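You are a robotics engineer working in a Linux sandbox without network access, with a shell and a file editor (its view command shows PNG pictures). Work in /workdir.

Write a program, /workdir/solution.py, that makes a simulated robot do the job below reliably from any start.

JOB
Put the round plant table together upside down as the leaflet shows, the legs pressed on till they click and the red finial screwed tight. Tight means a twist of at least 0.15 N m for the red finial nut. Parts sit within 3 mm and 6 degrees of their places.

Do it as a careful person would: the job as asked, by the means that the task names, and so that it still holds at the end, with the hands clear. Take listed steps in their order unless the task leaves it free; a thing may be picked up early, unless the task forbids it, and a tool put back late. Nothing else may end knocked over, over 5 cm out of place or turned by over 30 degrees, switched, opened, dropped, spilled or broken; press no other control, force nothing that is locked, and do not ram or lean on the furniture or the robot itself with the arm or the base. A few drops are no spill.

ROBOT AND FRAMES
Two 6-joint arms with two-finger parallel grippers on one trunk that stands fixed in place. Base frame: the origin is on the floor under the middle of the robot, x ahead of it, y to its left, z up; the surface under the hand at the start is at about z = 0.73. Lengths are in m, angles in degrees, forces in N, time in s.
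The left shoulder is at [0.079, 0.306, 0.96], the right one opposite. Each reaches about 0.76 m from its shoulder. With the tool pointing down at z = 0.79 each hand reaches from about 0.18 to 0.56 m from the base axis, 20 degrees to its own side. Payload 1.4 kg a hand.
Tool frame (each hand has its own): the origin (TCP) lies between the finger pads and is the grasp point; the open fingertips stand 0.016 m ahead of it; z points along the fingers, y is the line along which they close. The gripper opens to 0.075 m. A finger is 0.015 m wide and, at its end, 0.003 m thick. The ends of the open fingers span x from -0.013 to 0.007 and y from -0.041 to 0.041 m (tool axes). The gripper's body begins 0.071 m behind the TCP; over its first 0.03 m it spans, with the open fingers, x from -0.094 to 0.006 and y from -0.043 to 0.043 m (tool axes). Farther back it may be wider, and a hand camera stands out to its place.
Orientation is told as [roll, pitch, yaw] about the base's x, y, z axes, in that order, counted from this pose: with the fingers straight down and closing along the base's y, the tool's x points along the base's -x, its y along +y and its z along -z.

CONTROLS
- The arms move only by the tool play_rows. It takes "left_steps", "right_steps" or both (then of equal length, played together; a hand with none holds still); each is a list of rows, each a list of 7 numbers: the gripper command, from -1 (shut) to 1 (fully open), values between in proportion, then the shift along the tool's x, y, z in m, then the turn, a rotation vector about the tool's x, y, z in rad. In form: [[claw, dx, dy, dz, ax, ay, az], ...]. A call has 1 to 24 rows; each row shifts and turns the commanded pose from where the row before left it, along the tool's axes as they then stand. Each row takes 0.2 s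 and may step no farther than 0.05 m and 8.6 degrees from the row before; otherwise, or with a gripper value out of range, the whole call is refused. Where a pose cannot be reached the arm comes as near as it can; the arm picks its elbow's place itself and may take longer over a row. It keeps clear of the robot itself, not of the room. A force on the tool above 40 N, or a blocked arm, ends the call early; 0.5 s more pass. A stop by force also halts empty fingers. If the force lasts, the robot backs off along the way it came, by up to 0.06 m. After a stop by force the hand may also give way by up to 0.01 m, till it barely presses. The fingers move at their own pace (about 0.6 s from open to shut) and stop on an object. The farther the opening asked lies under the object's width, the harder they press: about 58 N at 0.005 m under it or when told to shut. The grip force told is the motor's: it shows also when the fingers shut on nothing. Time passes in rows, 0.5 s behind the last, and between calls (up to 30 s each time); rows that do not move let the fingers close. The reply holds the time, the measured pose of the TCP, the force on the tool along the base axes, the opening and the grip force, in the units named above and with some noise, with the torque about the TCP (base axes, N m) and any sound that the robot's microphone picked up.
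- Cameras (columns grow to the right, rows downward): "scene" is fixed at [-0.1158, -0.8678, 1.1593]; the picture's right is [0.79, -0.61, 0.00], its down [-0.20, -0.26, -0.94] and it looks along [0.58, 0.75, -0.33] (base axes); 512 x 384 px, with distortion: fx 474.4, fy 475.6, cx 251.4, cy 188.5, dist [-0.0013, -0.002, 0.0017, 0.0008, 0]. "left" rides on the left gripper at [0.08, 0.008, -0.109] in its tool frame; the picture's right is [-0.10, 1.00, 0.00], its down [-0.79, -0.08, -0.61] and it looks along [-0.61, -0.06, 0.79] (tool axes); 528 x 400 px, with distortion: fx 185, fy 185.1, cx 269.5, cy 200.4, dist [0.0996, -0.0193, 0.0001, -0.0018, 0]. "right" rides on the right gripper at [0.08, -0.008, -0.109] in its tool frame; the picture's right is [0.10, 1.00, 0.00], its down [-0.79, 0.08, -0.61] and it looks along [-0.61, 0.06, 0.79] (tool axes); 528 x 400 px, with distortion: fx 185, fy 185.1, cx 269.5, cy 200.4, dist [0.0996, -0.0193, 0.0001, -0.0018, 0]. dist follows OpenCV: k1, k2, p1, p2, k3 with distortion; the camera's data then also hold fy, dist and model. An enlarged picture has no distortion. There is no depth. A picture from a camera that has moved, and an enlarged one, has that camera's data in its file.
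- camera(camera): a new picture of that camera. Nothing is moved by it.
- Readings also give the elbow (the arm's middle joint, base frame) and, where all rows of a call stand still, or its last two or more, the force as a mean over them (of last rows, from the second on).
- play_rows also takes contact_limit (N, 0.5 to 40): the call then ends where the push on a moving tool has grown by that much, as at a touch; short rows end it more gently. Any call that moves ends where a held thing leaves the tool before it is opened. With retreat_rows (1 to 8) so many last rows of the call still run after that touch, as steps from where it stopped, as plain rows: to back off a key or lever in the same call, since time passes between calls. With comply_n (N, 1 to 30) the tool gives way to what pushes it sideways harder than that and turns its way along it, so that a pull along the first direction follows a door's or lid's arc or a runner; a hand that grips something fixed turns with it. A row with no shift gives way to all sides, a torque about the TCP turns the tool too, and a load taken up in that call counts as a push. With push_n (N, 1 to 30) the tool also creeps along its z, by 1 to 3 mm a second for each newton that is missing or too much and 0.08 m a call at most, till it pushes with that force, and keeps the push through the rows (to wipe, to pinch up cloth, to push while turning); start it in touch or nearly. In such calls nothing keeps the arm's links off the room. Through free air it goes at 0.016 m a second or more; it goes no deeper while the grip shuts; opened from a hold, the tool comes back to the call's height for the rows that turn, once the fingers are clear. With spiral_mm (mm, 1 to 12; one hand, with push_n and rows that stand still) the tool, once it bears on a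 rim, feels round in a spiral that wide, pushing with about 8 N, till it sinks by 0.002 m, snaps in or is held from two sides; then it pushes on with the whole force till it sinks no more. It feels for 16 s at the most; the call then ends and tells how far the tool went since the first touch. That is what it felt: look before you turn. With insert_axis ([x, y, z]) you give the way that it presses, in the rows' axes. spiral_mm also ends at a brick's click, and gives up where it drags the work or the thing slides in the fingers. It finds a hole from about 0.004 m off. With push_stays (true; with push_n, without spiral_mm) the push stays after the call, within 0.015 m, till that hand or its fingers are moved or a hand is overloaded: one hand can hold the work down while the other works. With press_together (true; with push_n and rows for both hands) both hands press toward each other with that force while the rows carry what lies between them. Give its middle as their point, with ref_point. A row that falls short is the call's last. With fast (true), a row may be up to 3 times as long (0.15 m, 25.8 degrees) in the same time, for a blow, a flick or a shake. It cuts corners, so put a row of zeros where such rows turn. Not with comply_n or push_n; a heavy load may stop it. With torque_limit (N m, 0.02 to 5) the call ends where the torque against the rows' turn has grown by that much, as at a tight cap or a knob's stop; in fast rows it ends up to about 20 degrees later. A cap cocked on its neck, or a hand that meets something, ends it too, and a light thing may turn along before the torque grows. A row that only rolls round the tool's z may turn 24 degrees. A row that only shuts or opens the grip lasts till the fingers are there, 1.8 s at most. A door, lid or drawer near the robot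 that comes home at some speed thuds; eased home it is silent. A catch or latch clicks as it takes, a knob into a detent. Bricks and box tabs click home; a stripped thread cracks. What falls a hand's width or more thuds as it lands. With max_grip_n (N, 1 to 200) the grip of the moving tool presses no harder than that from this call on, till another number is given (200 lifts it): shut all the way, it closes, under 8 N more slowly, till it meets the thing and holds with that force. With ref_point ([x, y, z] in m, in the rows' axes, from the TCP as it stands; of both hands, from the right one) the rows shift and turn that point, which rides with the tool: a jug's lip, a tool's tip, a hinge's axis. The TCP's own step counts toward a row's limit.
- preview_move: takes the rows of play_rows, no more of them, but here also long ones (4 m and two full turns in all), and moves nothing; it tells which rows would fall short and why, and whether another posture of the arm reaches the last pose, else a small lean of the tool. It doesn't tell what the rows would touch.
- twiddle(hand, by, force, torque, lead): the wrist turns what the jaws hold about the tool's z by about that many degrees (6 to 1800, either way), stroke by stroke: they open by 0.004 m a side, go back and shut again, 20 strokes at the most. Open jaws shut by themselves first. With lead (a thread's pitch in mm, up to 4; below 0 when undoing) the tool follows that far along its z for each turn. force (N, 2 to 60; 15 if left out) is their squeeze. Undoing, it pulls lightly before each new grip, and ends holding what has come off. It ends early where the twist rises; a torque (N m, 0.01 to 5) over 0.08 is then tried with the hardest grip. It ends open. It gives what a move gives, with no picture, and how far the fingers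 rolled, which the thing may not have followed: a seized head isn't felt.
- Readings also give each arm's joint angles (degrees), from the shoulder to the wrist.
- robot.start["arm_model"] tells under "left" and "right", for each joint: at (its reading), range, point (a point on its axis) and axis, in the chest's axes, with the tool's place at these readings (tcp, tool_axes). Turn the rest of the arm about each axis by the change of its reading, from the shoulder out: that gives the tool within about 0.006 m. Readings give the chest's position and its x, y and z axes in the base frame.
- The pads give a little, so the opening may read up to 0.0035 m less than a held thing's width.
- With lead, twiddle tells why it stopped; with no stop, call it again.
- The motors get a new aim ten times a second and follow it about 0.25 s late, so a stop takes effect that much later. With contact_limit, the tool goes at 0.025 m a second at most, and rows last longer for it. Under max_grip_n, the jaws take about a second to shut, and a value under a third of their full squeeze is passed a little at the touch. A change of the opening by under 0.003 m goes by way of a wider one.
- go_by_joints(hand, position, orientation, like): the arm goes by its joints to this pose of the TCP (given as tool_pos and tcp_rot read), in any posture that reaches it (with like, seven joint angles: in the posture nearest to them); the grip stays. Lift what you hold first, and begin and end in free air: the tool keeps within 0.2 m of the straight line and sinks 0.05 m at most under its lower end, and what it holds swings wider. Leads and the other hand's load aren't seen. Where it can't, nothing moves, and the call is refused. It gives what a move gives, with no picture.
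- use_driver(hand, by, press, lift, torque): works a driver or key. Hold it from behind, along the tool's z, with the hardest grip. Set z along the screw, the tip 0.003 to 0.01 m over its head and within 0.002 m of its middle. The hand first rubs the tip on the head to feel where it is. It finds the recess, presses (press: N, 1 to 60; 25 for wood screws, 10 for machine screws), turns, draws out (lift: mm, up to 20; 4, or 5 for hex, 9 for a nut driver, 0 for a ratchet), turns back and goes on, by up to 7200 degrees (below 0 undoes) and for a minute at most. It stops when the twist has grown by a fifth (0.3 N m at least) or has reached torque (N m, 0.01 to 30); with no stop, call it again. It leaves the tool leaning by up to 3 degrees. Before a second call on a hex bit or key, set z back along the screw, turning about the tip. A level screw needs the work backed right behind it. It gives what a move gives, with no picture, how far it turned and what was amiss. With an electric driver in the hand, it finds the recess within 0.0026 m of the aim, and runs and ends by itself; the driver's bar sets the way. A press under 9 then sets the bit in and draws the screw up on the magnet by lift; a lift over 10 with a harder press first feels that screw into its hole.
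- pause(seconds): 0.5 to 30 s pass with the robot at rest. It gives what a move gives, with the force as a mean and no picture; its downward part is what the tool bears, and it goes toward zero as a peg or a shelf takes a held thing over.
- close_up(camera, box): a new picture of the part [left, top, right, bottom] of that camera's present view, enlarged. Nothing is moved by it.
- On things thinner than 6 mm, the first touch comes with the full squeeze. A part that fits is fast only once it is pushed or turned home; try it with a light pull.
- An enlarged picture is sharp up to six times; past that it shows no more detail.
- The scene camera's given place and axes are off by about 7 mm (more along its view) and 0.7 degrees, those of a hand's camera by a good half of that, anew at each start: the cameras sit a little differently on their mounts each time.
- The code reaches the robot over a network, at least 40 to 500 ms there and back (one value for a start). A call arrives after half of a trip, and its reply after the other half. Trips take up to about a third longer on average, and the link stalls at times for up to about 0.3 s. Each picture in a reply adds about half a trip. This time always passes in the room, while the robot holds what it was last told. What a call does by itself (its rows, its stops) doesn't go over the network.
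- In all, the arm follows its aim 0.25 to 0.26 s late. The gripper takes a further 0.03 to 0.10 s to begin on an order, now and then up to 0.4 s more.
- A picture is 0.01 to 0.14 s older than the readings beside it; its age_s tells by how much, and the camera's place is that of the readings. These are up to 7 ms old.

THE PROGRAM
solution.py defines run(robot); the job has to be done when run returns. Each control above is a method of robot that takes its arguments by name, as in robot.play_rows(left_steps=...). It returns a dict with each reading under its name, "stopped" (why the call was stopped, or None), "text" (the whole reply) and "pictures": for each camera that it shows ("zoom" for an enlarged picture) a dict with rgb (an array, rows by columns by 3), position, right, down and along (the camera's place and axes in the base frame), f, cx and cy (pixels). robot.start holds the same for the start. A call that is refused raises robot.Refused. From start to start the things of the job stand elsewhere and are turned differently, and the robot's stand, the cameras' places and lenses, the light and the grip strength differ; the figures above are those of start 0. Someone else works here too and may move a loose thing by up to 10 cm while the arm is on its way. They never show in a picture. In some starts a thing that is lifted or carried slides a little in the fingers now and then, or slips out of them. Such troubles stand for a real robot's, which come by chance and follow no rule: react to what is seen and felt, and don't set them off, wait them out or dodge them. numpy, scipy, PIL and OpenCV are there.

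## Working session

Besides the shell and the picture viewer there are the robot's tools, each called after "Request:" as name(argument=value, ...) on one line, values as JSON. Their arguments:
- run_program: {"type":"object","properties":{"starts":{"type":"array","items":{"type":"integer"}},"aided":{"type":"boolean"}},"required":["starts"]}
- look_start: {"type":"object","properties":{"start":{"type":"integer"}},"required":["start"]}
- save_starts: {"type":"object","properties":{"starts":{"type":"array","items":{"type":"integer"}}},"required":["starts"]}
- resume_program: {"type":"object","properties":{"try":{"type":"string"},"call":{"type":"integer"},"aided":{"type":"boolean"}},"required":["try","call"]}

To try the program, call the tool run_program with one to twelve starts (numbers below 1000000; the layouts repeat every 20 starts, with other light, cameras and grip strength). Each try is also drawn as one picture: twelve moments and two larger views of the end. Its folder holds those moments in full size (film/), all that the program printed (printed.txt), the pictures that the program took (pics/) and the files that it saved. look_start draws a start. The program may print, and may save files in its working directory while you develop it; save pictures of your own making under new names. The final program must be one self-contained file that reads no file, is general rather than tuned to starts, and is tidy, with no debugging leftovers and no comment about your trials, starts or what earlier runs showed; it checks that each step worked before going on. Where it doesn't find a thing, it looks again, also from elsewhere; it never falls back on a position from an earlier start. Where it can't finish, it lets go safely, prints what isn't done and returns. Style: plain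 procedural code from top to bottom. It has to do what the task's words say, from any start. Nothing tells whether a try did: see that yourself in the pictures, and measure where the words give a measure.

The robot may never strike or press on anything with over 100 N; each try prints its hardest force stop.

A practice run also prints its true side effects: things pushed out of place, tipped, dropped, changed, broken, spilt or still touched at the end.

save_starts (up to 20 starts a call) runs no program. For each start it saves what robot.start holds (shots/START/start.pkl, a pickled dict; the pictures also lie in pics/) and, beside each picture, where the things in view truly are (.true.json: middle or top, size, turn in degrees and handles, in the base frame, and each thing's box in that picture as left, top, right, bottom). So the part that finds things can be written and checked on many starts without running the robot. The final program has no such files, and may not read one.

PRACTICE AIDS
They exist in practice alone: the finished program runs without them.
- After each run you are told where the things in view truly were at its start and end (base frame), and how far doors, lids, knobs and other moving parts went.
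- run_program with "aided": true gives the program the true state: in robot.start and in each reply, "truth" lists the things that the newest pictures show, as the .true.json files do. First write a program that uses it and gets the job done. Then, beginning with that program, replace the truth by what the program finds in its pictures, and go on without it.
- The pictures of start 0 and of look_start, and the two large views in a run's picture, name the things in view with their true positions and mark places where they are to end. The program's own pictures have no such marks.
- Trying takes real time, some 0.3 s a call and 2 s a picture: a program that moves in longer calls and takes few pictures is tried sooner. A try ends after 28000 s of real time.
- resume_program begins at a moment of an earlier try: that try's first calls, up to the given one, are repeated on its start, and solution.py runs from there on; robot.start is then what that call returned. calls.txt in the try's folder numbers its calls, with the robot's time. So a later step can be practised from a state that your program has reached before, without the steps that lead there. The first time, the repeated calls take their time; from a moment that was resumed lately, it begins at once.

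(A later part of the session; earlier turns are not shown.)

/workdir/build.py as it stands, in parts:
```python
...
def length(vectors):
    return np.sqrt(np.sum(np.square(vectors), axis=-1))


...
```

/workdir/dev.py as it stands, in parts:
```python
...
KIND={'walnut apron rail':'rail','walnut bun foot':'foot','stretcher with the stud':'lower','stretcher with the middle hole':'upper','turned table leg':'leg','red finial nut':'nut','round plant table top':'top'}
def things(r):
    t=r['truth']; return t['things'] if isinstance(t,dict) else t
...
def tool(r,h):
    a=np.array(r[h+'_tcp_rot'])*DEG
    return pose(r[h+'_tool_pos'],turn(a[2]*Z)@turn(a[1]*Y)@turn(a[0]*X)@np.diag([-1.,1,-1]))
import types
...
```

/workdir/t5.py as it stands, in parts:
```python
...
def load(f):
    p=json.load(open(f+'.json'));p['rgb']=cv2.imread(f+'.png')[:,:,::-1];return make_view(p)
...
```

```bash
cd /workdir && cat > t53.py <<'EOF'
# press sequences per part kind
import glob,re,sys,collections
S=collections.defaultdict(list)
for f in sorted(glob.glob('runs/02[2-9]_*/notes.txt')+glob.glob('runs/0[3-9]?_*/notes.txt')):
    if len(sys.argv)>2 and int(f[5:8])<int(sys.argv[2]): continue
    cur=None
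    for l in open(f):
        w=l.split()
        if '=====' in l: cur=[f[5:-10].replace('_start',':')+'@'+w[0]];S[w[3]].append(cur)
        elif len(w)>2 and w[2]=='press' and cur is not None:
            F=re.findall(r'\(([^)]*)\)',l);cur.append('%dN:'%-float(F[0].split()[2])+'/'.join('%.0f'%float(x.split()[2]) for x in F[1:-1]))
        elif len(w)>2 and w[2]=='final' and cur is not None: cur.append('F'+'/'.join('%.0f'%float(x.split()[2]) for x in re.findall(r'\(([^)]*)\)',l)))
for k in sys.argv[1].split(','):
    L=[c for c in S[k] if len(c)>1];odd=[c for c in L if len(c)>(3 if k=='leg' else 4)]
    print(k,len(L),len(odd))
    for c in odd: print('  ',' '.join(c)[:200])
EOF
python3 t53.py lower,upper
```

```text
lower 37 2
   026:105@377 1N:19/18 1N:16/17 5N:-2/-1 F5/4 5N:0/0 F0/-0
   027:134@730 1N:22/19 1N:15/16 5N:-1/-1 F0/2
upper 40 5
   023:83@375 1N:6/6 5N:-1/-0 F0/7 5N:0/7 7N:-0/6 10N:-1/6 F2/4 1N:20/19 1N:20/18 1N:20/19 1N:20/18 1N:22/21 1N:21/18 1N:20/20 1N:19/17 1N:23/19 1N:22/18 1N:20/20 1N:19/17 1N:21/18 1N:20/17
   023:89@286 1N:10/11 5N:-1/-1 F-3/-0 5N:3/-0 7N:3/0 10N:1/-1 F42/-1 1N:29/23 1N:26/22 1N:22/20 1N:22/20 1N:12/12 5N:-2/-0 F-3/0 5N:3/-0 7N:1/-1 10N:1/-2 F1/-0 1N:10/11 5N:-1/-0 F-3/0 5N:4/-0 7N:3/-1 10
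   027:127@384 1N:12/13 5N:-0/-1 F4/-2 5N:-0/-1 F-0/1
   027:133@428 1N:9/8 5N:1/2 7N:2/0 10N:1/-0 F4/8 5N:5/5 7N:4/4 10N:3/3 F4/15 1N:9/10 5N:4/4 7N:4/3 10N:3/3 F7/17 5N:10/9 7N:9/8 10N:8/8 F8/14 1N:11/10 5N:8/7 7N:7/6 10N:7/6 F8/16 5N:10/10 7N:9/9 10N:8/8
   027:133@556 1N:25/20 1N:26/20 1N:26/20 1N:26/20 1N:26/20 1N:26/20 1N:26/20 1N:26/20
```

```bash
cd /workdir && python3 t53.py rail,foot | awk 'NF>7 || NF==3' | cut -c1-180; python3 t53.py leg | awk 'NF>4 || NF==3' | cut -c1-150
```

```text
rail 166 46
   022:62@153 1N:10/10 1N:9/9 1N:10/9 1N:10/9 1N:10/9 1N:10/9 1N:10/10 1N:10/10 1N:8/8 1N:8/7 1N:10/9 1N:9/9 1N:11/10 1N:11/10 1N:10/9 1N:10/9
   022:65@128 1N:9/9 1N:9/10 1N:2/2 5N:-1/-1 F-0/11 1N:9/9 1N:10/10 1N:15/16 1N:9/9 1N:9/10 1N:10/11 1N:10/10 1N:8/10 1N:8/8 1N:9/9 1N:9/10
   022:65@249 1N:10/10 1N:10/10 1N:10/10 1N:10/10 1N:2/2 5N:-2/-2 F-1/-1
   022:73@31 1N:9/9 1N:9/8 1N:9/8 1N:9/8 1N:1/0 5N:-2/-2 F-0/2 1N:8/8 1N:3/3 5N:-1/-1 F-0/-1
   022:73@138 1N:9/9 1N:5/6 5N:-0/0 F-0/1 1N:3/2 5N:-1/-1 F-0/-0
   022:74@30 1N:11/11 1N:11/11 1N:11/11 1N:10/11 1N:11/12 1N:10/11 1N:11/12 1N:11/12 1N:11/12 1N:11/12 1N:4/4 5N:2/2 7N:0/1 10N:0/1 F3/4 1N:11/12 1N:11/12 1N:11/12 1N:11/12
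   022:74@261 1N:12/11 1N:13/11 1N:6/5 5N:4/4 7N:3/2 10N:-1/-2 F4/-0 1N:13/12 1N:13/11 1N:5/4 5N:3/2 7N:2/2 10N:-0/-1 F4/0 1N:13/12 1N:13/12 1N:13/11 1N:13/11 1N:13/11 1N:13/11 1N:
   023:80@68 1N:4/4 5N:-2/-2 F0/2 5N:0/1 7N:1/1 10N:-0/0 F3/4 1N:1/1 5N:1/1 7N:-0/0 F2/3 5N:2/3 7N:3/3 10N:1/1 F4/6 1N:11/12 1N:10/12 1N:5/5 5N:1/1 7N:1/1 10N:1/1 F0/-1
   023:80@133 1N:9/9 1N:9/8 1N:8/8 1N:5/6 5N:-1/-0 F-1/0 5N:-0/0 F-0/1 1N:5/5 5N:-2/-2 F-1/-1 5N:-1/-1 F-0/-0 1N:9/8 1N:9/8 1N:6/5 5N:-2/-2 F-1/-1
   023:84@23 1N:8/7 1N:8/8 1N:15/15 1N:6/6 5N:5/5 7N:3/3 10N:-0/-1 F0/0
   023:87@102 1N:13/11 1N:13/11 1N:5/5 5N:0/0 F2/2 5N:0/0 F1/1
   023:90@64 1N:10/10 1N:11/11 1N:11/11 1N:11/11 1N:11/10 1N:11/10 1N:3/3 5N:0/1 7N:-0/0 F1/1
   026:105@90 1N:6/7 1N:8/8 1N:9/9 1N:9/9 1N:7/7 1N:8/8 1N:-1/-1 5N:-1/-1 F-0/-0
   026:106@108 1N:8/8 1N:8/9 1N:8/8 1N:7/7 1N:4/4 5N:-2/-2 F-1/-1
   026:117@26 1N:9/9 1N:9/9 1N:3/3 5N:-2/-2 F1/3 5N:0/2 7N:1/2 10N:1/2 F2/3 1N:9/9 1N:7/8 1N:9/9 1N:9/9 1N:5/5 5N:-1/-2 F-1/-2
   027:118@169 1N:9/8 1N:10/9 1N:11/11 1N:11/9 1N:9/10 1N:2/2 5N:-0/-0 F-1/2 5N:-2/-1 F-1/1
   027:120@151 1N:9/9 1N:4/4 5N:-2/-2 F-4/6 5N:5/5 7N:2/3 10N:-1/-1 F2/0 1N:4/4 5N:-2/-2 F2/0
   027:127@112 1N:5/4 5N:0/-0 F2/1 5N:0/-0 F1/1 1N:5/5 5N:-2/-2 F3/0 5N:1/0 7N:1/1 10N:-2/-2 F5/-2 1N:4/4 5N:-2/-1 F-1/-0
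   027:131@51 1N:1/1 5N:-1/-1 F1/2 5N:0/1 7N:1/1 10N:-0/-0 F-1/-1
   027:131@105 1N:8/8 1N:9/8 1N:8/8 1N:8/8 1N:5/4 5N:-2/-2 F-1/-2 5N:-1/-1 F-0/-0
   027:134@27 1N:2/3 5N:1/0 7N:-1/-0 F2/3 5N:-0/1 7N:1/2 10N:-1/-0 F2/4 1N:4/4 5N:2/2 7N:-0/1 10N:0/1 F2/4 5N:1/2 7N:1/2 10N:-0/0 F3/4 1N:11/12 1N:7/6 1N:4/4 5N:2/2 7N:1/1 10N:0/1 
   027:134@357 1N:5/5 5N:-1/-1 F4/-1 5N:2/0 7N:3/2 10N:1/0 F1/4 1N:5/4 5N:-1/-1 F5/-4 5N:3/2 7N:3/2 10N:1/0 F2/2 1N:14/13 1N:8/7 1N:8/7 1N:8/8 1N:8/7 1N:11/10 1N:11/10 1N:11/10 1N:
foot 134 30
   022:65@786 1N:8 1N:9 1N:7 1N:8 1N:5 5N:4 7N:-3 F-1
   022:74@783 1N:7 1N:8 1N:7 1N:8 1N:-0 5N:-1 F0
   022:79@499 1N:0 5N:-1 F1 1N:2 5N:0 F1 1N:-0 5N:-1 F1
   023:80@531 1N:8 1N:3 5N:-1 F3 5N:-0 F3 1N:1 5N:-2 F1
   023:98@482 1N:7 1N:10 1N:9 1N:14 1N:10 1N:16 1N:9 1N:11 1N:9 1N:9 1N:7 1N:10 1N:9 1N:11 1N:9 1N:10
   023:98@680 1N:9 1N:10 1N:7 1N:10 1N:10 1N:10 1N:8 1N:10 1N:8 1N:9 1N:10 1N:10 1N:9 1N:10 1N:8 1N:10
   026:112@494 1N:6 1N:3 5N:0 F3 5N:1 7N:0 10N:-1 F3 1N:7 1N:3 5N:1 7N:0 F3 5N:1 7N:-0 F3 1N:9 1N:4 5N:1 7N:0 F3 5N:0 F3 1N:6 1N:3 5N:1 7N:-0 F3 5N:1 7N:-0 F3 1N:6 1N:4 5N:1 7N:0 F
   027:103@565 1N:0 5N:-1 F2 5N:-0 F1 1N:0 5N:-1 F0 5N:-0 F0
leg 151 24
   022:75@166 1N:16 1N:17 1N:16 1N:17 1N:15 1N:16 1N:12 5N:-1
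   022:79@158 1N:16 1N:15 1N:-0 5N:-2
   023:86@177 1N:29 1N:29 1N:29 1N:29 1N:30 1N:29 1N:29 1N:29
   027:121@243 1N:16 1N:16 1N:1 5N:-0 7N:-3
   027:128@146 1N:14 1N:13 1N:5 5N:-3
```

```bash
cd /workdir && grep -c "not in its place" runs/0[2]*/printed.txt | grep -v ":0"; cat > t54.py <<'EOF'
# 'final' measures against the truth
from dev import *
import re
Z0=dict(rail=770,lower=899.6,upper=896,foot=911.8)
rows=[]
for f in sorted(glob.glob('runs/02[2-9]_*/')+glob.glob('runs/0[3-9]?_*/')):
    if not os.path.exists(f+'log.pkl') or int(f[5:8])<int(sys.argv[1]): continue
    st,log=pickle.load(open(f+'log.pkl','rb'))
    for l in open(f+'notes.txt'):
        w=l.split()
        if len(w)>3 and w[2]=='final' and w[3] in Z0:
            r=log[int(w[0])-1][2]
            if 'truth' not in r: continue
            cam=log[int(w[0])-1][1]['camera'];T=[t for t in things(r) if KIND.get(t['name'])==w[3]]
            if not T: continue
            t=min(T,key=lambda t:length(np.array(t['centre'])-r[cam+'_tool_pos']))
            o=np.array([[float(x) for x in g.split()] for g in re.findall(r'\(([^)]*)\)',l)]);ok=length(o+0.7*Z).max()<2.8
            h=t['centre'][2]*1000-Z0[w[3]];rows.append((w[3],ok,h,t.get('tilt',0)))
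            if not ok or h>1.4: print(f[5:-1].replace('_start',':'),w[0],w[3],'ok' if ok else 'NO',o.round(0).astype(int).tolist(),'true %.0f T%s'%(h,t.get('tilt',0)))
print(len(rows))
EOF
python3 t54.py 22 | grep -v "026:112" | cut -c1-100 | awk '{printf "%-75s%s", $0, (NR%2?"":"\n")}'
```

```text
Traceback (most recent call last):
  File "/workdir/t54.py", line 16, in <module>
    t=min(T,key=lambda t:length(np.array(t['centre'])-r[cam+'_tool_pos']))
  File "/workdir/t54.py", line 16, in <lambda>
    t=min(T,key=lambda t:length(np.array(t['centre'])-r[cam+'_tool_pos']))
                                                      ~^^^^^^^^^^^^^^^^^
KeyError: 'right_tool_pos'
```

```bash
cd /workdir && sed -i "s/-r\[cam+'_tool_pos'\]/-log[int(w[0])-2][2][cam+'_tool_pos']/" t54.py && python3 t54.py 22 | grep -v "026:112" | sed 's/, /,/g' | cut -c1-100 | awk '{printf "%-66s%s", $0, (NR%2?"":"\n")}'
```

```text
022:62 644 foot ok [[-1,0,1]] true 2 T0                           022:65 63 rail ok [[0,1,1],[0,1,2]] true 2 T3                     
022:65 187 rail NO [[0,-4,0],[-1,-3,11]] true 2 T2                022:73 77 rail NO [[0,0,0],[0,0,2]] true 2 T3                     
022:73 158 rail NO [[10,-2,0],[10,-2,1]] true 1 T3                022:74 88 rail NO [[0,2,3],[0,2,4]] true 2 T2                     
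022:74 326 rail NO [[0,2,4],[0,2,0]] true 0 T0                    022:74 346 rail NO [[0,2,4],[0,2,0]] true 0 T0                    
022:74 388 rail NO [[0,2,4],[0,2,0]] true 0 T1                    022:79 519 foot NO [[-3,0,1]] true 0 T0                           
022:79 528 foot NO [[-2,0,1]] true 0 T1                           023:80 91 rail NO [[2,0,0],[2,0,2]] true 1 T0                     
023:80 96 rail NO [[0,-1,3],[0,-1,4]] true 1 T1                   023:80 107 rail NO [[1,0,2],[1,-1,3]] true 0 T1                   
023:80 112 rail NO [[-1,-1,4],[-1,-1,6]] true 1 T1                023:80 164 rail NO [[10,-1,-1],[10,-1,0]] true 1 T2               
023:80 167 rail NO [[10,-1,0],[10,-1,1]] true 2 T2                023:80 176 rail NO [[0,3,-1],[0,3,-1]] true 0 T0                  
023:80 179 rail NO [[0,3,0],[0,3,0]] true 1 T1                    023:80 559 foot NO [[0,0,3]] true 4 T0                            
023:80 562 foot NO [[0,0,3]] true 3 T0                            023:83 392 upper NO [[-12,13,0],[-12,14,7]] true 0 T0             
023:83 397 upper NO [[-13,13,2],[-12,13,4]] true 1 T6             023:87 140 rail NO [[2,-1,2],[2,-1,2]] true 1 T1                  
023:89 307 upper NO [[8,-10,-3],[8,-9,0]] true 0 T0               023:89 312 upper NO [[11,-2,42],[10,-10,-1]] true 2 T2            
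023:89 365 upper NO [[6,-9,-3],[7,-7,0]] true 0 T0                023:89 370 upper NO [[2,-4,1],[3,-3,0]] true 1 T1                 
023:89 378 upper NO [[6,-9,-3],[8,-8,0]] true 0 T0                023:89 383 upper NO [[8,-9,6],[8,-8,1]] true 3 T2                 
023:89 405 upper NO [[5,-8,-2],[6,-7,0]] true 0 T1                023:89 408 upper NO [[5,-8,0],[6,-7,0]] true 2 T1                 
023:92 632 foot NO [[0,0,3]] true 4 T1                            023:92 635 foot ok [[0,0,2]] true 2 T1                            
026:105 404 lower NO [[1,1,5],[1,0,4]] true 4 T0                  026:117 57 rail NO [[0,-2,1],[-1,-2,3]] true 0 T0                 
026:117 62 rail NO [[-2,-2,2],[-1,-2,3]] true 0 T1                026:118 121 rail ok [[0,0,1],[0,0,2]] true 2 T2                   
027:103 589 foot NO [[-1,1,2]] true 2 T0                          027:103 592 foot NO [[-2,2,1]] true 1 T1                          
027:103 603 foot NO [[-2,2,0]] true 0 T0                          027:118 211 rail NO [[-1,0,-1],[0,0,2]] true 1 T2                 
027:120 197 rail NO [[-1,2,-4],[-1,1,6]] true 1 T1                027:120 202 rail NO [[-1,-1,2],[-1,-1,0]] true 3 T4               
027:127 134 rail NO [[2,0,2],[2,0,1]] true 1 T1                   027:127 137 rail NO [[2,0,1],[2,0,1]] true 1 T1                   
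027:127 145 rail NO [[3,0,3],[3,0,0]] true 0 T0                   027:127 150 rail NO [[5,0,5],[6,0,-2]] true 0 T0                  
027:127 404 upper NO [[1,0,4],[0,-1,-2]] true 0 T2                027:128 645 foot NO [[1,0,4]] true 4 T1                           
027:131 72 rail NO [[-1,-1,1],[-1,-1,2]] true 0 T0                027:133 486 upper NO [[1,1,4],[-1,-1,8]] true 6 T178              
027:133 491 upper NO [[1,1,4],[-2,-1,15]] true 7 T177             027:133 504 upper NO [[0,-1,7],[-3,-3,17]] true 7 T177            
027:133 509 upper NO [[0,0,8],[-2,-2,14]] true 7 T175             027:133 521 upper NO [[0,0,8],[-3,-3,16]] true 7 T173             
027:133 526 upper NO [[0,-2,12],[-5,-6,31]] true 7 T175           027:134 49 rail NO [[0,2,2],[0,2,3]] true 2 T2                    
027:134 54 rail NO [[0,2,2],[0,2,4]] true 2 T3                    027:134 64 rail NO [[0,2,2],[0,2,4]] true 2 T3                    
027:134 69 rail NO [[0,2,3],[0,2,4]] true 2 T3                    027:134 87 rail NO [[0,2,3],[0,2,4]] true 3 T3                    
027:134 92 rail NO [[0,2,3],[0,2,4]] true 3 T3                    027:134 134 rail NO [[0,2,3],[0,2,4]] true 3 T3                   
027:134 139 rail NO [[0,2,0],[0,2,3]] true 0 T1                   027:134 402 rail NO [[0,2,4],[0,2,-1]] true 0 T1                  
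027:134 407 rail NO [[0,1,1],[0,1,4]] true 2 T3                   027:134 416 rail NO [[0,3,5],[0,4,-4]] true 0 T1                  
027:134 421 rail NO [[0,3,2],[0,3,2]] true 3 T4                   027:134 525 rail ok [[0,-1,1],[0,-1,1]] true 2 T0                 
446                                                               
```

```bash
cd /workdir && cat src/c_vision.py | sed -n 60,156p; sed -n '/^def judge/,/^def leaning/p' src/f_find.py
```

```text
    """The edges that the bodies should show: points, pixels, normals in the picture, paint on either side."""
    eye, points, ways = view['T'][:3, 3], [], []
    for body in bodies:
        local_eye = apply(inverse(body['T']), eye)
        for solid in body['solids']:
            at, way = solid_edges(solid, local_eye, spacing * length(solid['middle'] - local_eye) / view['f'][0])
            points.append(apply(body['T'], at))
            ways.append(way @ body['T'][:3, :3].T)
    points, ways = np.vstack(points), np.vstack(ways)
    across = np.cross(ways, unit(points - eye))
    keep = in_frame(view, project(view, points), 4) & (length(across) > 0.3)
    points, ways, across = points[keep], ways[keep], unit(across[keep])
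    rays = unit(np.vstack([points - 0.04 * MM * across, points + 0.04 * MM * across]) - eye)
    depth, normal, paint, _ = (a.reshape(2, len(points), *a.shape[1:]) for a in cast(bodies + others, eye, rays))
    outline = (paint[0] != paint[1]) | (np.abs(depth[0] - depth[1]) > 3 * MM)
    keep = (depth.min(0) > length(points - eye) - 1.5 * MM) & (outline | (np.sum(normal[0] * normal[1], 1) < 0.8))
    keep &= depth.min(0) < length(points - eye) + 1.5 * MM
    points, ways, across = points[keep], ways[keep], across[keep]
    pixels = project(view, points)
    slopes = np.stack([project(view, points + 1e-5 * axis) - pixels for axis in (X, Y, Z)], -1) / 1e-5
    normals = unit(np.einsum('nij,nj->ni', slopes, ways)) @ [[0, 1], [-1, 0]]
    normals *= np.sign(np.einsum('ni,nij,nj->n', normals, slopes, across))[:, None]
    return dict(points=points, pixels=pixels, normals=normals, slopes=np.einsum('ni,nij->nj', normals, slopes),
                paint=paint.T[keep], outline=outline[keep])


def edge_candidates(view, edges, reach):
    """For each expected edge, the offsets (px) and strengths of the likeliest real edges within reach of it."""
    step = max(0.5, reach / 24)
    offsets = np.arange(-np.ceil(reach / step) - 3, np.ceil(reach / step) + 4) * step
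    line = edges['pixels'][:, None] + offsets[:, None] * edges['normals'][:, None]
    beside = (edges['normals'] @ [[0, 1], [-1, 0]])[:, None]
    colours = sum(sample(view, line + k * beside) for k in (-1.5, -0.5, 0.5, 1.5)) / 4
    change = (colours[:, 4:] + 2 * colours[:, 3:-1] - 2 * colours[:, 1:-3] - colours[:, :-4]) @ CONTRAST.T / 4
    expected = (PALETTE[edges['paint'][:, 1]] - PALETTE[edges['paint'][:, 0]]) @ CONTRAST.T
    plain = length(expected)[:, None]
    score = np.maximum(np.einsum('nsc,nc->ns', change, unit(expected)) * (plain > 60),
                       np.abs(change[..., 0]) * np.interp(plain, (70, 95), (1, 0)))
    score = score / (colours.mean((1, 2))[:, None] + 30)
    before, here, after = score[:, :-2], score[:, 1:-1], score[:, 2:]
    peaks = np.where((here > before) & (here >= after) & in_frame(view, line[:, 3:-3], 1), here, 0)
    exact = offsets[3:-3] + step * (before - after) / np.minimum(2 * (before - 2 * here + after), -1e-9)
    best = np.argsort(-peaks, 1)[:, :4]
    peaks = np.take_along_axis(peaks, best, 1)
    strength = np.clip((peaks - 0.015) / 0.05, 0, 1) * peaks / np.maximum(peaks[:, :1], 1e-9)
    return np.where(strength > 0, np.take_along_axis(exact, best, 1), 0), strength


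def match_edges(rates, offsets, strength, weight, reach, information, pull):
    """The change of the unknowns that lays the expected edges on real ones, by soft matches that grow ever sharper.

    rates tells how each edge moves (px) with each unknown; information and pull are the prior. Also returned are the
    information won and how well each edge was met (0 to 1).
    """
    change = np.zeros(rates.shape[1])
    for share in np.linspace(0, 1.25, 11):
        width = (reach / 2) ** max(1 - share, 0) * np.maximum(0.8, reach / 12) ** min(share, 1)
        misses = offsets - (rates @ change)[:, None]
        likely = strength * np.exp(-0.5 * (misses / width[:, None]) ** 2)
        likely /= likely.sum(1, keepdims=True) + 0.08
        met = likely.sum(1)
        sure = weight / (0.6 * width) ** 2
        won = rates.T @ (rates * (sure * met)[:, None])
        change = np.linalg.solve(information + won, information @ pull + rates.T @ (sure * (likely * offsets).sum(1)))
    return change, won, met


def spread(shift, tilt):
    """The information matrix of a pose that is known to these standard deviations."""
    return np.diag(1 / np.concatenate([np.broadcast_to(shift, 3), np.broadcast_to(tilt, 3)]) ** 2)


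def fit_pose(views, bodies, others, prior, information, reaches, start=None):
    """Moves the bodies, which ride on the frame prior, till their edges lie on those in the views.

    Returns that frame's new pose T, the information won, and the share and number of outline points that met a real edge.
    """
    T, local = prior if start is None else start, inverse(prior)
    sharpness = np.array([resolution(view, bodies[0]['T'][:3, 3]) for view in views])
    for widest in reaches:
        moved = [dict(body, T=T @ local @ body['T']) for body in bodies]
        parts = []
        for view, reach in zip(views, np.maximum(widest * sharpness / sharpness.max(initial=0), 3)):
            edges = visible_edges(view, moved, others + view.get('hands', []), 4 + reach / 4)
            if len(edges['points']):
                rates = np.hstack([edges['slopes'], np.cross(edges['points'] - T[:3, 3], edges['slopes'])])
                weight = np.where(edges['outline'], 1.0, 0.5) * min(0.5, 40 / len(rates))
                inner = length(edges['pixels'][:, None] - edges['pixels'][edges['outline']]).min(1, initial=99) > 5
                parts.append((rates, *edge_candidates(view, edges, reach), weight, np.full(len(rates), float(reach)),
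                              edges['outline'], inner))
        if not parts:
            return dict(T=T, won=np.zeros((6, 6)), share=0.0, count=0, creases=0.0)
        *data, outline, inner = (np.concatenate(column) for column in zip(*parts))
        change, won, met = match_edges(*data, information, twist_between(T, prior))
        T = nudged(T, change)
    count = met[outline].sum()
    return dict(T=T, won=won, share=count / max(outline.sum(), 1), count=count, creases=np.sum(met[inner] - 0.5) / len(met))
def judge(world, views, part, others):
    """Marks a fitted part: how much of it is in sight, whether its colour fills it, and ends at its outline."""
    material, middle = MATERIALS[part['kind']], middle_of(part)
    inner, filled, spilt = middle + 0.85 * (points_of(part) - middle), [[0]], [[0]]
    for view in views:
        filled.append(read_map(view, material_maps(world, view)[material], project(view, inner[in_sight(view, inner, others)])))
        edges = visible_edges(view, [part], others + view['hands'], 4)
        shown = unexplained(world, view, material, [body for body in others if body.get('kind') in POINTS])
        own = np.isin(edges['paint'], [solid['paint'] for solid in part['solids']]) @ [1, -1]
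        beside = edges['pixels'] + own[:, None] * edges['normals'] * (2 + 2 * resolution(view, middle))
        spilt.append(read_map(view, shown, beside[own != 0]) > 0.3)
    part.update(seen=max(map(len, filled)) / len(inner), colour=np.concatenate(filled).mean(),
                spill=np.concatenate(spilt).mean(), holes=hole_support(views, part, others))
    part['merit'] = (part['share'] + 0.3 * (part['creases'] + part['colour']) - part['spill'] + 0.25 * part['holes']
                     + 0.04 * is_flat(part) + 0.04 * (material == 'cherry') * part['T'][2, 2]
                     + 0.4 * sum(stud_support(world, view, part, others) for view in views))
    coloured = part['colour'] > 0 or material == 'beech' and part['share'] > 0.72 and part['count'] > 60
    part['good'] = part['share'] - part['spill'] > 0.55 and part['count'] > 6 and coloured and part['seen'] > 0.35
    return part


def fit_part(world, views, part, information, reach, others):
    """A copy of the part with its pose fitted to the views, from within reach (m) of where it is thought to be."""
    centre = pose(MIDDLES[part['kind']])
    views = [view for view in views if in_frame(view, project(view, points_of(part))).any()]
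    steps = search_steps(reach / MM * max([resolution(view, middle_of(part)) for view in views], default=0))
    fit = fit_pose(views, [part], others, part['T'] @ centre, information, steps[:1] + steps)
    return judge(world, views, make_body(part['kind'], fit['T'] @ inverse(centre), share=fit['share'], count=fit['count'],
                                         creases=fit['creases']), others)


def settled(part, others):
    """The pose in which a part comes to rest on what is under it, if its middle stays over the same spot."""
    middle, R, skin = middle_of(part), part['T'][:3, :3], SKINS[part['kind']] - MIDDLES[part['kind']]
    half = int(length(skin).max() / MM) + 2
    eye, steps = middle + 5 * Z, np.arange(-half, half + 1) * MM
    rays = unit(np.stack(np.meshgrid(steps, steps, [-5], indexing='ij'), -1).reshape(-1, 3))
    under = [dict(body, solids=[solid for solid in body['solids'] if solid['paint'] != PAINT['dowel']]) for body in others
             if body.get('kind') in ('board', 'top') or body.get('kind') in KIT and middle_of(body)[2] < middle[2] - 6 * MM]
    ground = np.maximum(eye[2] + cast(under, eye, rays)[0] * rays[:, 2], BENCH_Z).reshape(len(steps), -1)
    # Close to a step in the ground, either height may be the right one.
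    low, high, height = cv2.erode(ground / MM, np.ones((5, 5))), cv2.dilate(ground / MM, np.ones((3, 3))), middle[2] / MM
    for limit in np.array([12, 12, 12, 8, 6, 4, 2, 1]) * DEG:
        points = skin @ R.T / MM
        cells = tuple((points[:, :2].round().astype(int) + half).T)
        needed = np.clip(height + points[:, 2] - 0.3, low[cells], high[cells]) - points[:, 2]
        near = np.argsort(-needed - limit * length(points[:, :2]))[:400]
        rates = np.column_stack([np.ones(len(near)), points[near, 1], -points[near, 0]])
        height, *tilt = linprog([1, 0, 0], -rates, -needed[near], bounds=[(None, None)] + [(-limit, limit)] * 2).x
        R = turn([*tilt, 0]) @ R
        if length(tilt) < 0.3 * DEG:
            break
    return pose((*middle[:2], height * MM), R) @ pose(-MIDDLES[part['kind']])


def is_flat(part):
    return np.abs(part['T'][2, :3]).max() > np.cos(2.5 * DEG)


def freedom(part):
    """How well the pose of a resting part is known from a rough guess; one that leans has more play than a flat one."""
    tilt = (1 if is_flat(part) else 7 if part['kind'] in ROUND else 3) * DEG
    return spread((6 * MM, 6 * MM, MM), (tilt, tilt, 10 * DEG))


def fit_resting(world, views, part, information, others):
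    """Fits a part as it is guessed, and once more after letting it come to rest; the first fit has to be plainly better."""
    first = fit_part(world, views, part, information, 0.007, others)
    rested = dict(first, T=settled(first, others))
    first['merit'] -= np.interp(abs(middle_of(rested) - middle_of(first))[2], (MM, 4 * MM), (0.02, 0.12))
    return max(first, fit_part(world, views, rested, freedom(rested), 0.004, others), key=lambda fit: fit['merit'])


def missing_kinds(world):
    return [kind for kind, count in KIT.items() if sum(part['kind'] == kind for part in world['parts']) < count]


def leaning(leg):
```

```bash
cd /workdir && sed -n '1,/^def judge/p' src/f_find.py | sed -n '/^def hole_support/,$p'; grep "examine upper" runs/027_start133/notes.txt | sed -n '2,5p' | sed 's/.*True//' | cut -c1-170; cat kv.py; python3 kv.py 027:133:386,389,392
```

```text
def hole_support(views, part, others):
    """Above zero where the holes that should show in this pose stand out from the wood, below zero where they don't."""
    total, rings = 0.0, ring(np.array([[0.35], [0.55], [0.75], [1.5]]), 0.0, np.arange(12) * 30 * DEG)
    for view, solid in itertools.product(views, part['solids']):
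        if solid['paint'] == PAINT['hole']:
            points, eye = apply(part['T'], solid['middle'] + solid['radii'][1] * rings), view['T'][:3, 3]
            pixels, (depth, _, paint, _) = project(view, points), cast([part] + others + view['hands'], eye, unit(points[1] - eye))
            if np.all((paint == PAINT['hole']) & (depth > length(points[1] - eye) - MM) & in_frame(view, pixels)):
                *inside, around = np.log(sample(view, pixels).mean(-1).clip(0) + 5)
                contrast = np.minimum(np.abs(np.mean(inside, 0) - around), np.abs(np.mean(inside, 0) - np.median(around)))
                width = length(pixels[-1] - pixels[-1].mean(0)).min()
                total += np.clip((np.mean(contrast ** 2) ** 0.5 - 0.11) / 0.06, -1, 1) * np.clip((width - 1.5) / 3, 0, 1)
    return total


def may_be_twin(world, part):
    """Whether a part is one of the stretchers, and both are still loose."""
    return part['kind'] in TWINS and not any(other['kind'] in TWINS for other in landmarks(world))


def stud_support(world, view, part, others):
    """Above zero where brass gleams at a stretcher's middle just if it should in this pose, else below zero."""
    spot = apply(part['T'], 12.5 * MM * Z)
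    if not may_be_twin(world, part) or not in_sight(view, spot[None], others)[0]:
        return 0.0
    disc = spot + ring(np.sqrt(np.arange(2, 64, 4))[:, None] * MM, 0.0, np.arange(24) * 15 * DEG) @ view['T'][:3, :3].T
    colours = sample(view, project(view, disc)).clip(0, 255)
    brass = (np.log(colours * colour_balance(world, view) + 8) @ [-1, 2, -1] > 0.2) | (colours.min(-1) > 225)
    due = -1 if part['kind'] == 'upper' else 1 if part['T'][:3, 2] @ unit(view['T'][:3, 3] - spot) > -0.3 else -0.5
    return due * np.clip(brass.mean() / 0.04 - 1, -1, 1) * np.clip(resolution(view, spot) - 0.5, 0, 1)


def judge(world, views, part, others):
 0.912 156 0.977 0 0.964 2 [1.77 1.61]
 0.8 137 0.934 0.00654 0.987 3 [1.85 1.85 1.85 0.97 1.14 1.86 1.61 -0.148 0.782 0.849 1.24 0.959 1.06 1.93]
 0.849 179 0.894 0 1 3 [1.91 1.91 1.9 1.9 1.9 1.9 1.86 1.69 1.89 1.91 1.9 1.01 1.9 1.92]
 0.826 180 0.922 0 1 3 [1.88 1.88 1.6 1.53 0.931 1.89 1.85 0.936 1.75 1.26 1.73 1.58 1.52 1.91]
from dev import *
ims=[]
for a in sys.argv[1:]:
    K=kept(folder(a))
    for c in map(int,a.split(':')[2].split(',')): ims.append(show_kept(K[c] if c<0 else min(K,key=lambda k:abs(k['call']-c))))
save(ims,min(3,len(ims)))
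```

View /workdir/v/m.png

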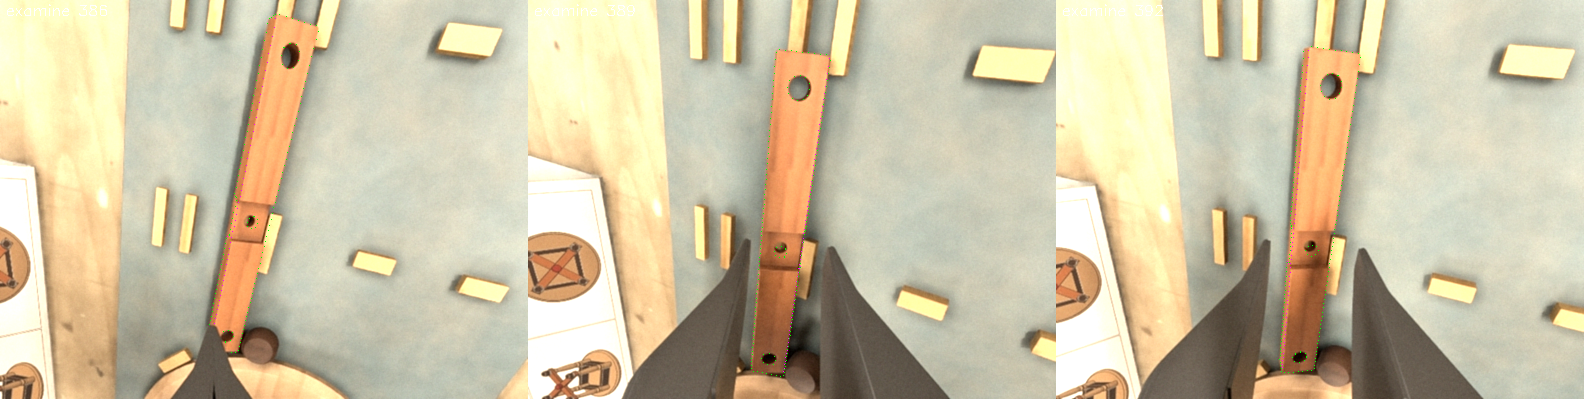

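```bash
cd /workdir && ls && wc -l src/*.py main.py && cat main.py && cat mk.sh
```

```text
W.pkl
build.py
dev.py
e1.py
e2.py
e3.py
e4.py
e5.py
e6.py
e7.py
ed.py
exam.pkl
final.py
grid.py
kin.py
kv.py
lint.py
m1.py
m10.py
m11.py
m12.py
m2.py
m3.py
m4.py
m5.py
m6.py
m7.py
m8.py
m9.py
m_drop.py
main.py
mk.sh
mont.py
n.sh
pics
resume.txt
rs.sh
runs
shots
solution.py
src
src_013
src_017
src_018
src_020
src_022
src_025
start0
t1.py
t10.py
t11.py
t12.py
t13.py
t14.py
t15.py
t16.py
t17.py
t18.py
t19.py
t2.py
t20.py
t21.py
t22.py
t23.py
t24.py
t25.py
t26.py
t27.py
t28.py
t29.py
t3.py
t30.py
t31.py
t32.py
t33.py
t34.py
t35.py
t36.py
t37.py
t38.py
t39.py
t4.py
t40.py
t41.py
t42.py
t43.py
t44.py
t45.py
t46.py
t47.py
t48.py
t49.py
t5.py
t50.py
t51.py
t52.py
t53.py
t54.py
t6.py
t7.py
t8.py
t9.py
tab.py
v
x13.pkl
   213 src/a_geom.py
   116 src/b_shapes.py
   156 src/c_vision.py
   394 src/d_arm.py
   167 src/e_look.py
   311 src/f_find.py
   243 src/g_plan.py
   161 src/h_watch.py
   544 src/i_work.py
    56 src/y_dev.py
    16 main.py
  2377 total


def job(robot):
    world = make_world(robot)
    try:
        get_bearings(world)
        reset_aims(world)
        search(world, KIT)
        assemble(world)
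        clear_hands(world)
    except Setback as setback:
        print('Giving up:', setback)
    print('Not done: ' + ', '.join(still_to_do(world)) if still_to_do(world) else 'The table is put together.')

def run(robot):
    dev_run(job, robot)
#!/bin/bash
# usage: mk.sh main.py
cat /workdir/src/[a-y]_*.py $1 > /workdir/solution.py
python3 /workdir/lint.py /workdir/solution.py | grep undefined; python3 -c "import ast;ast.parse(open('/workdir/solution.py').read())"
```

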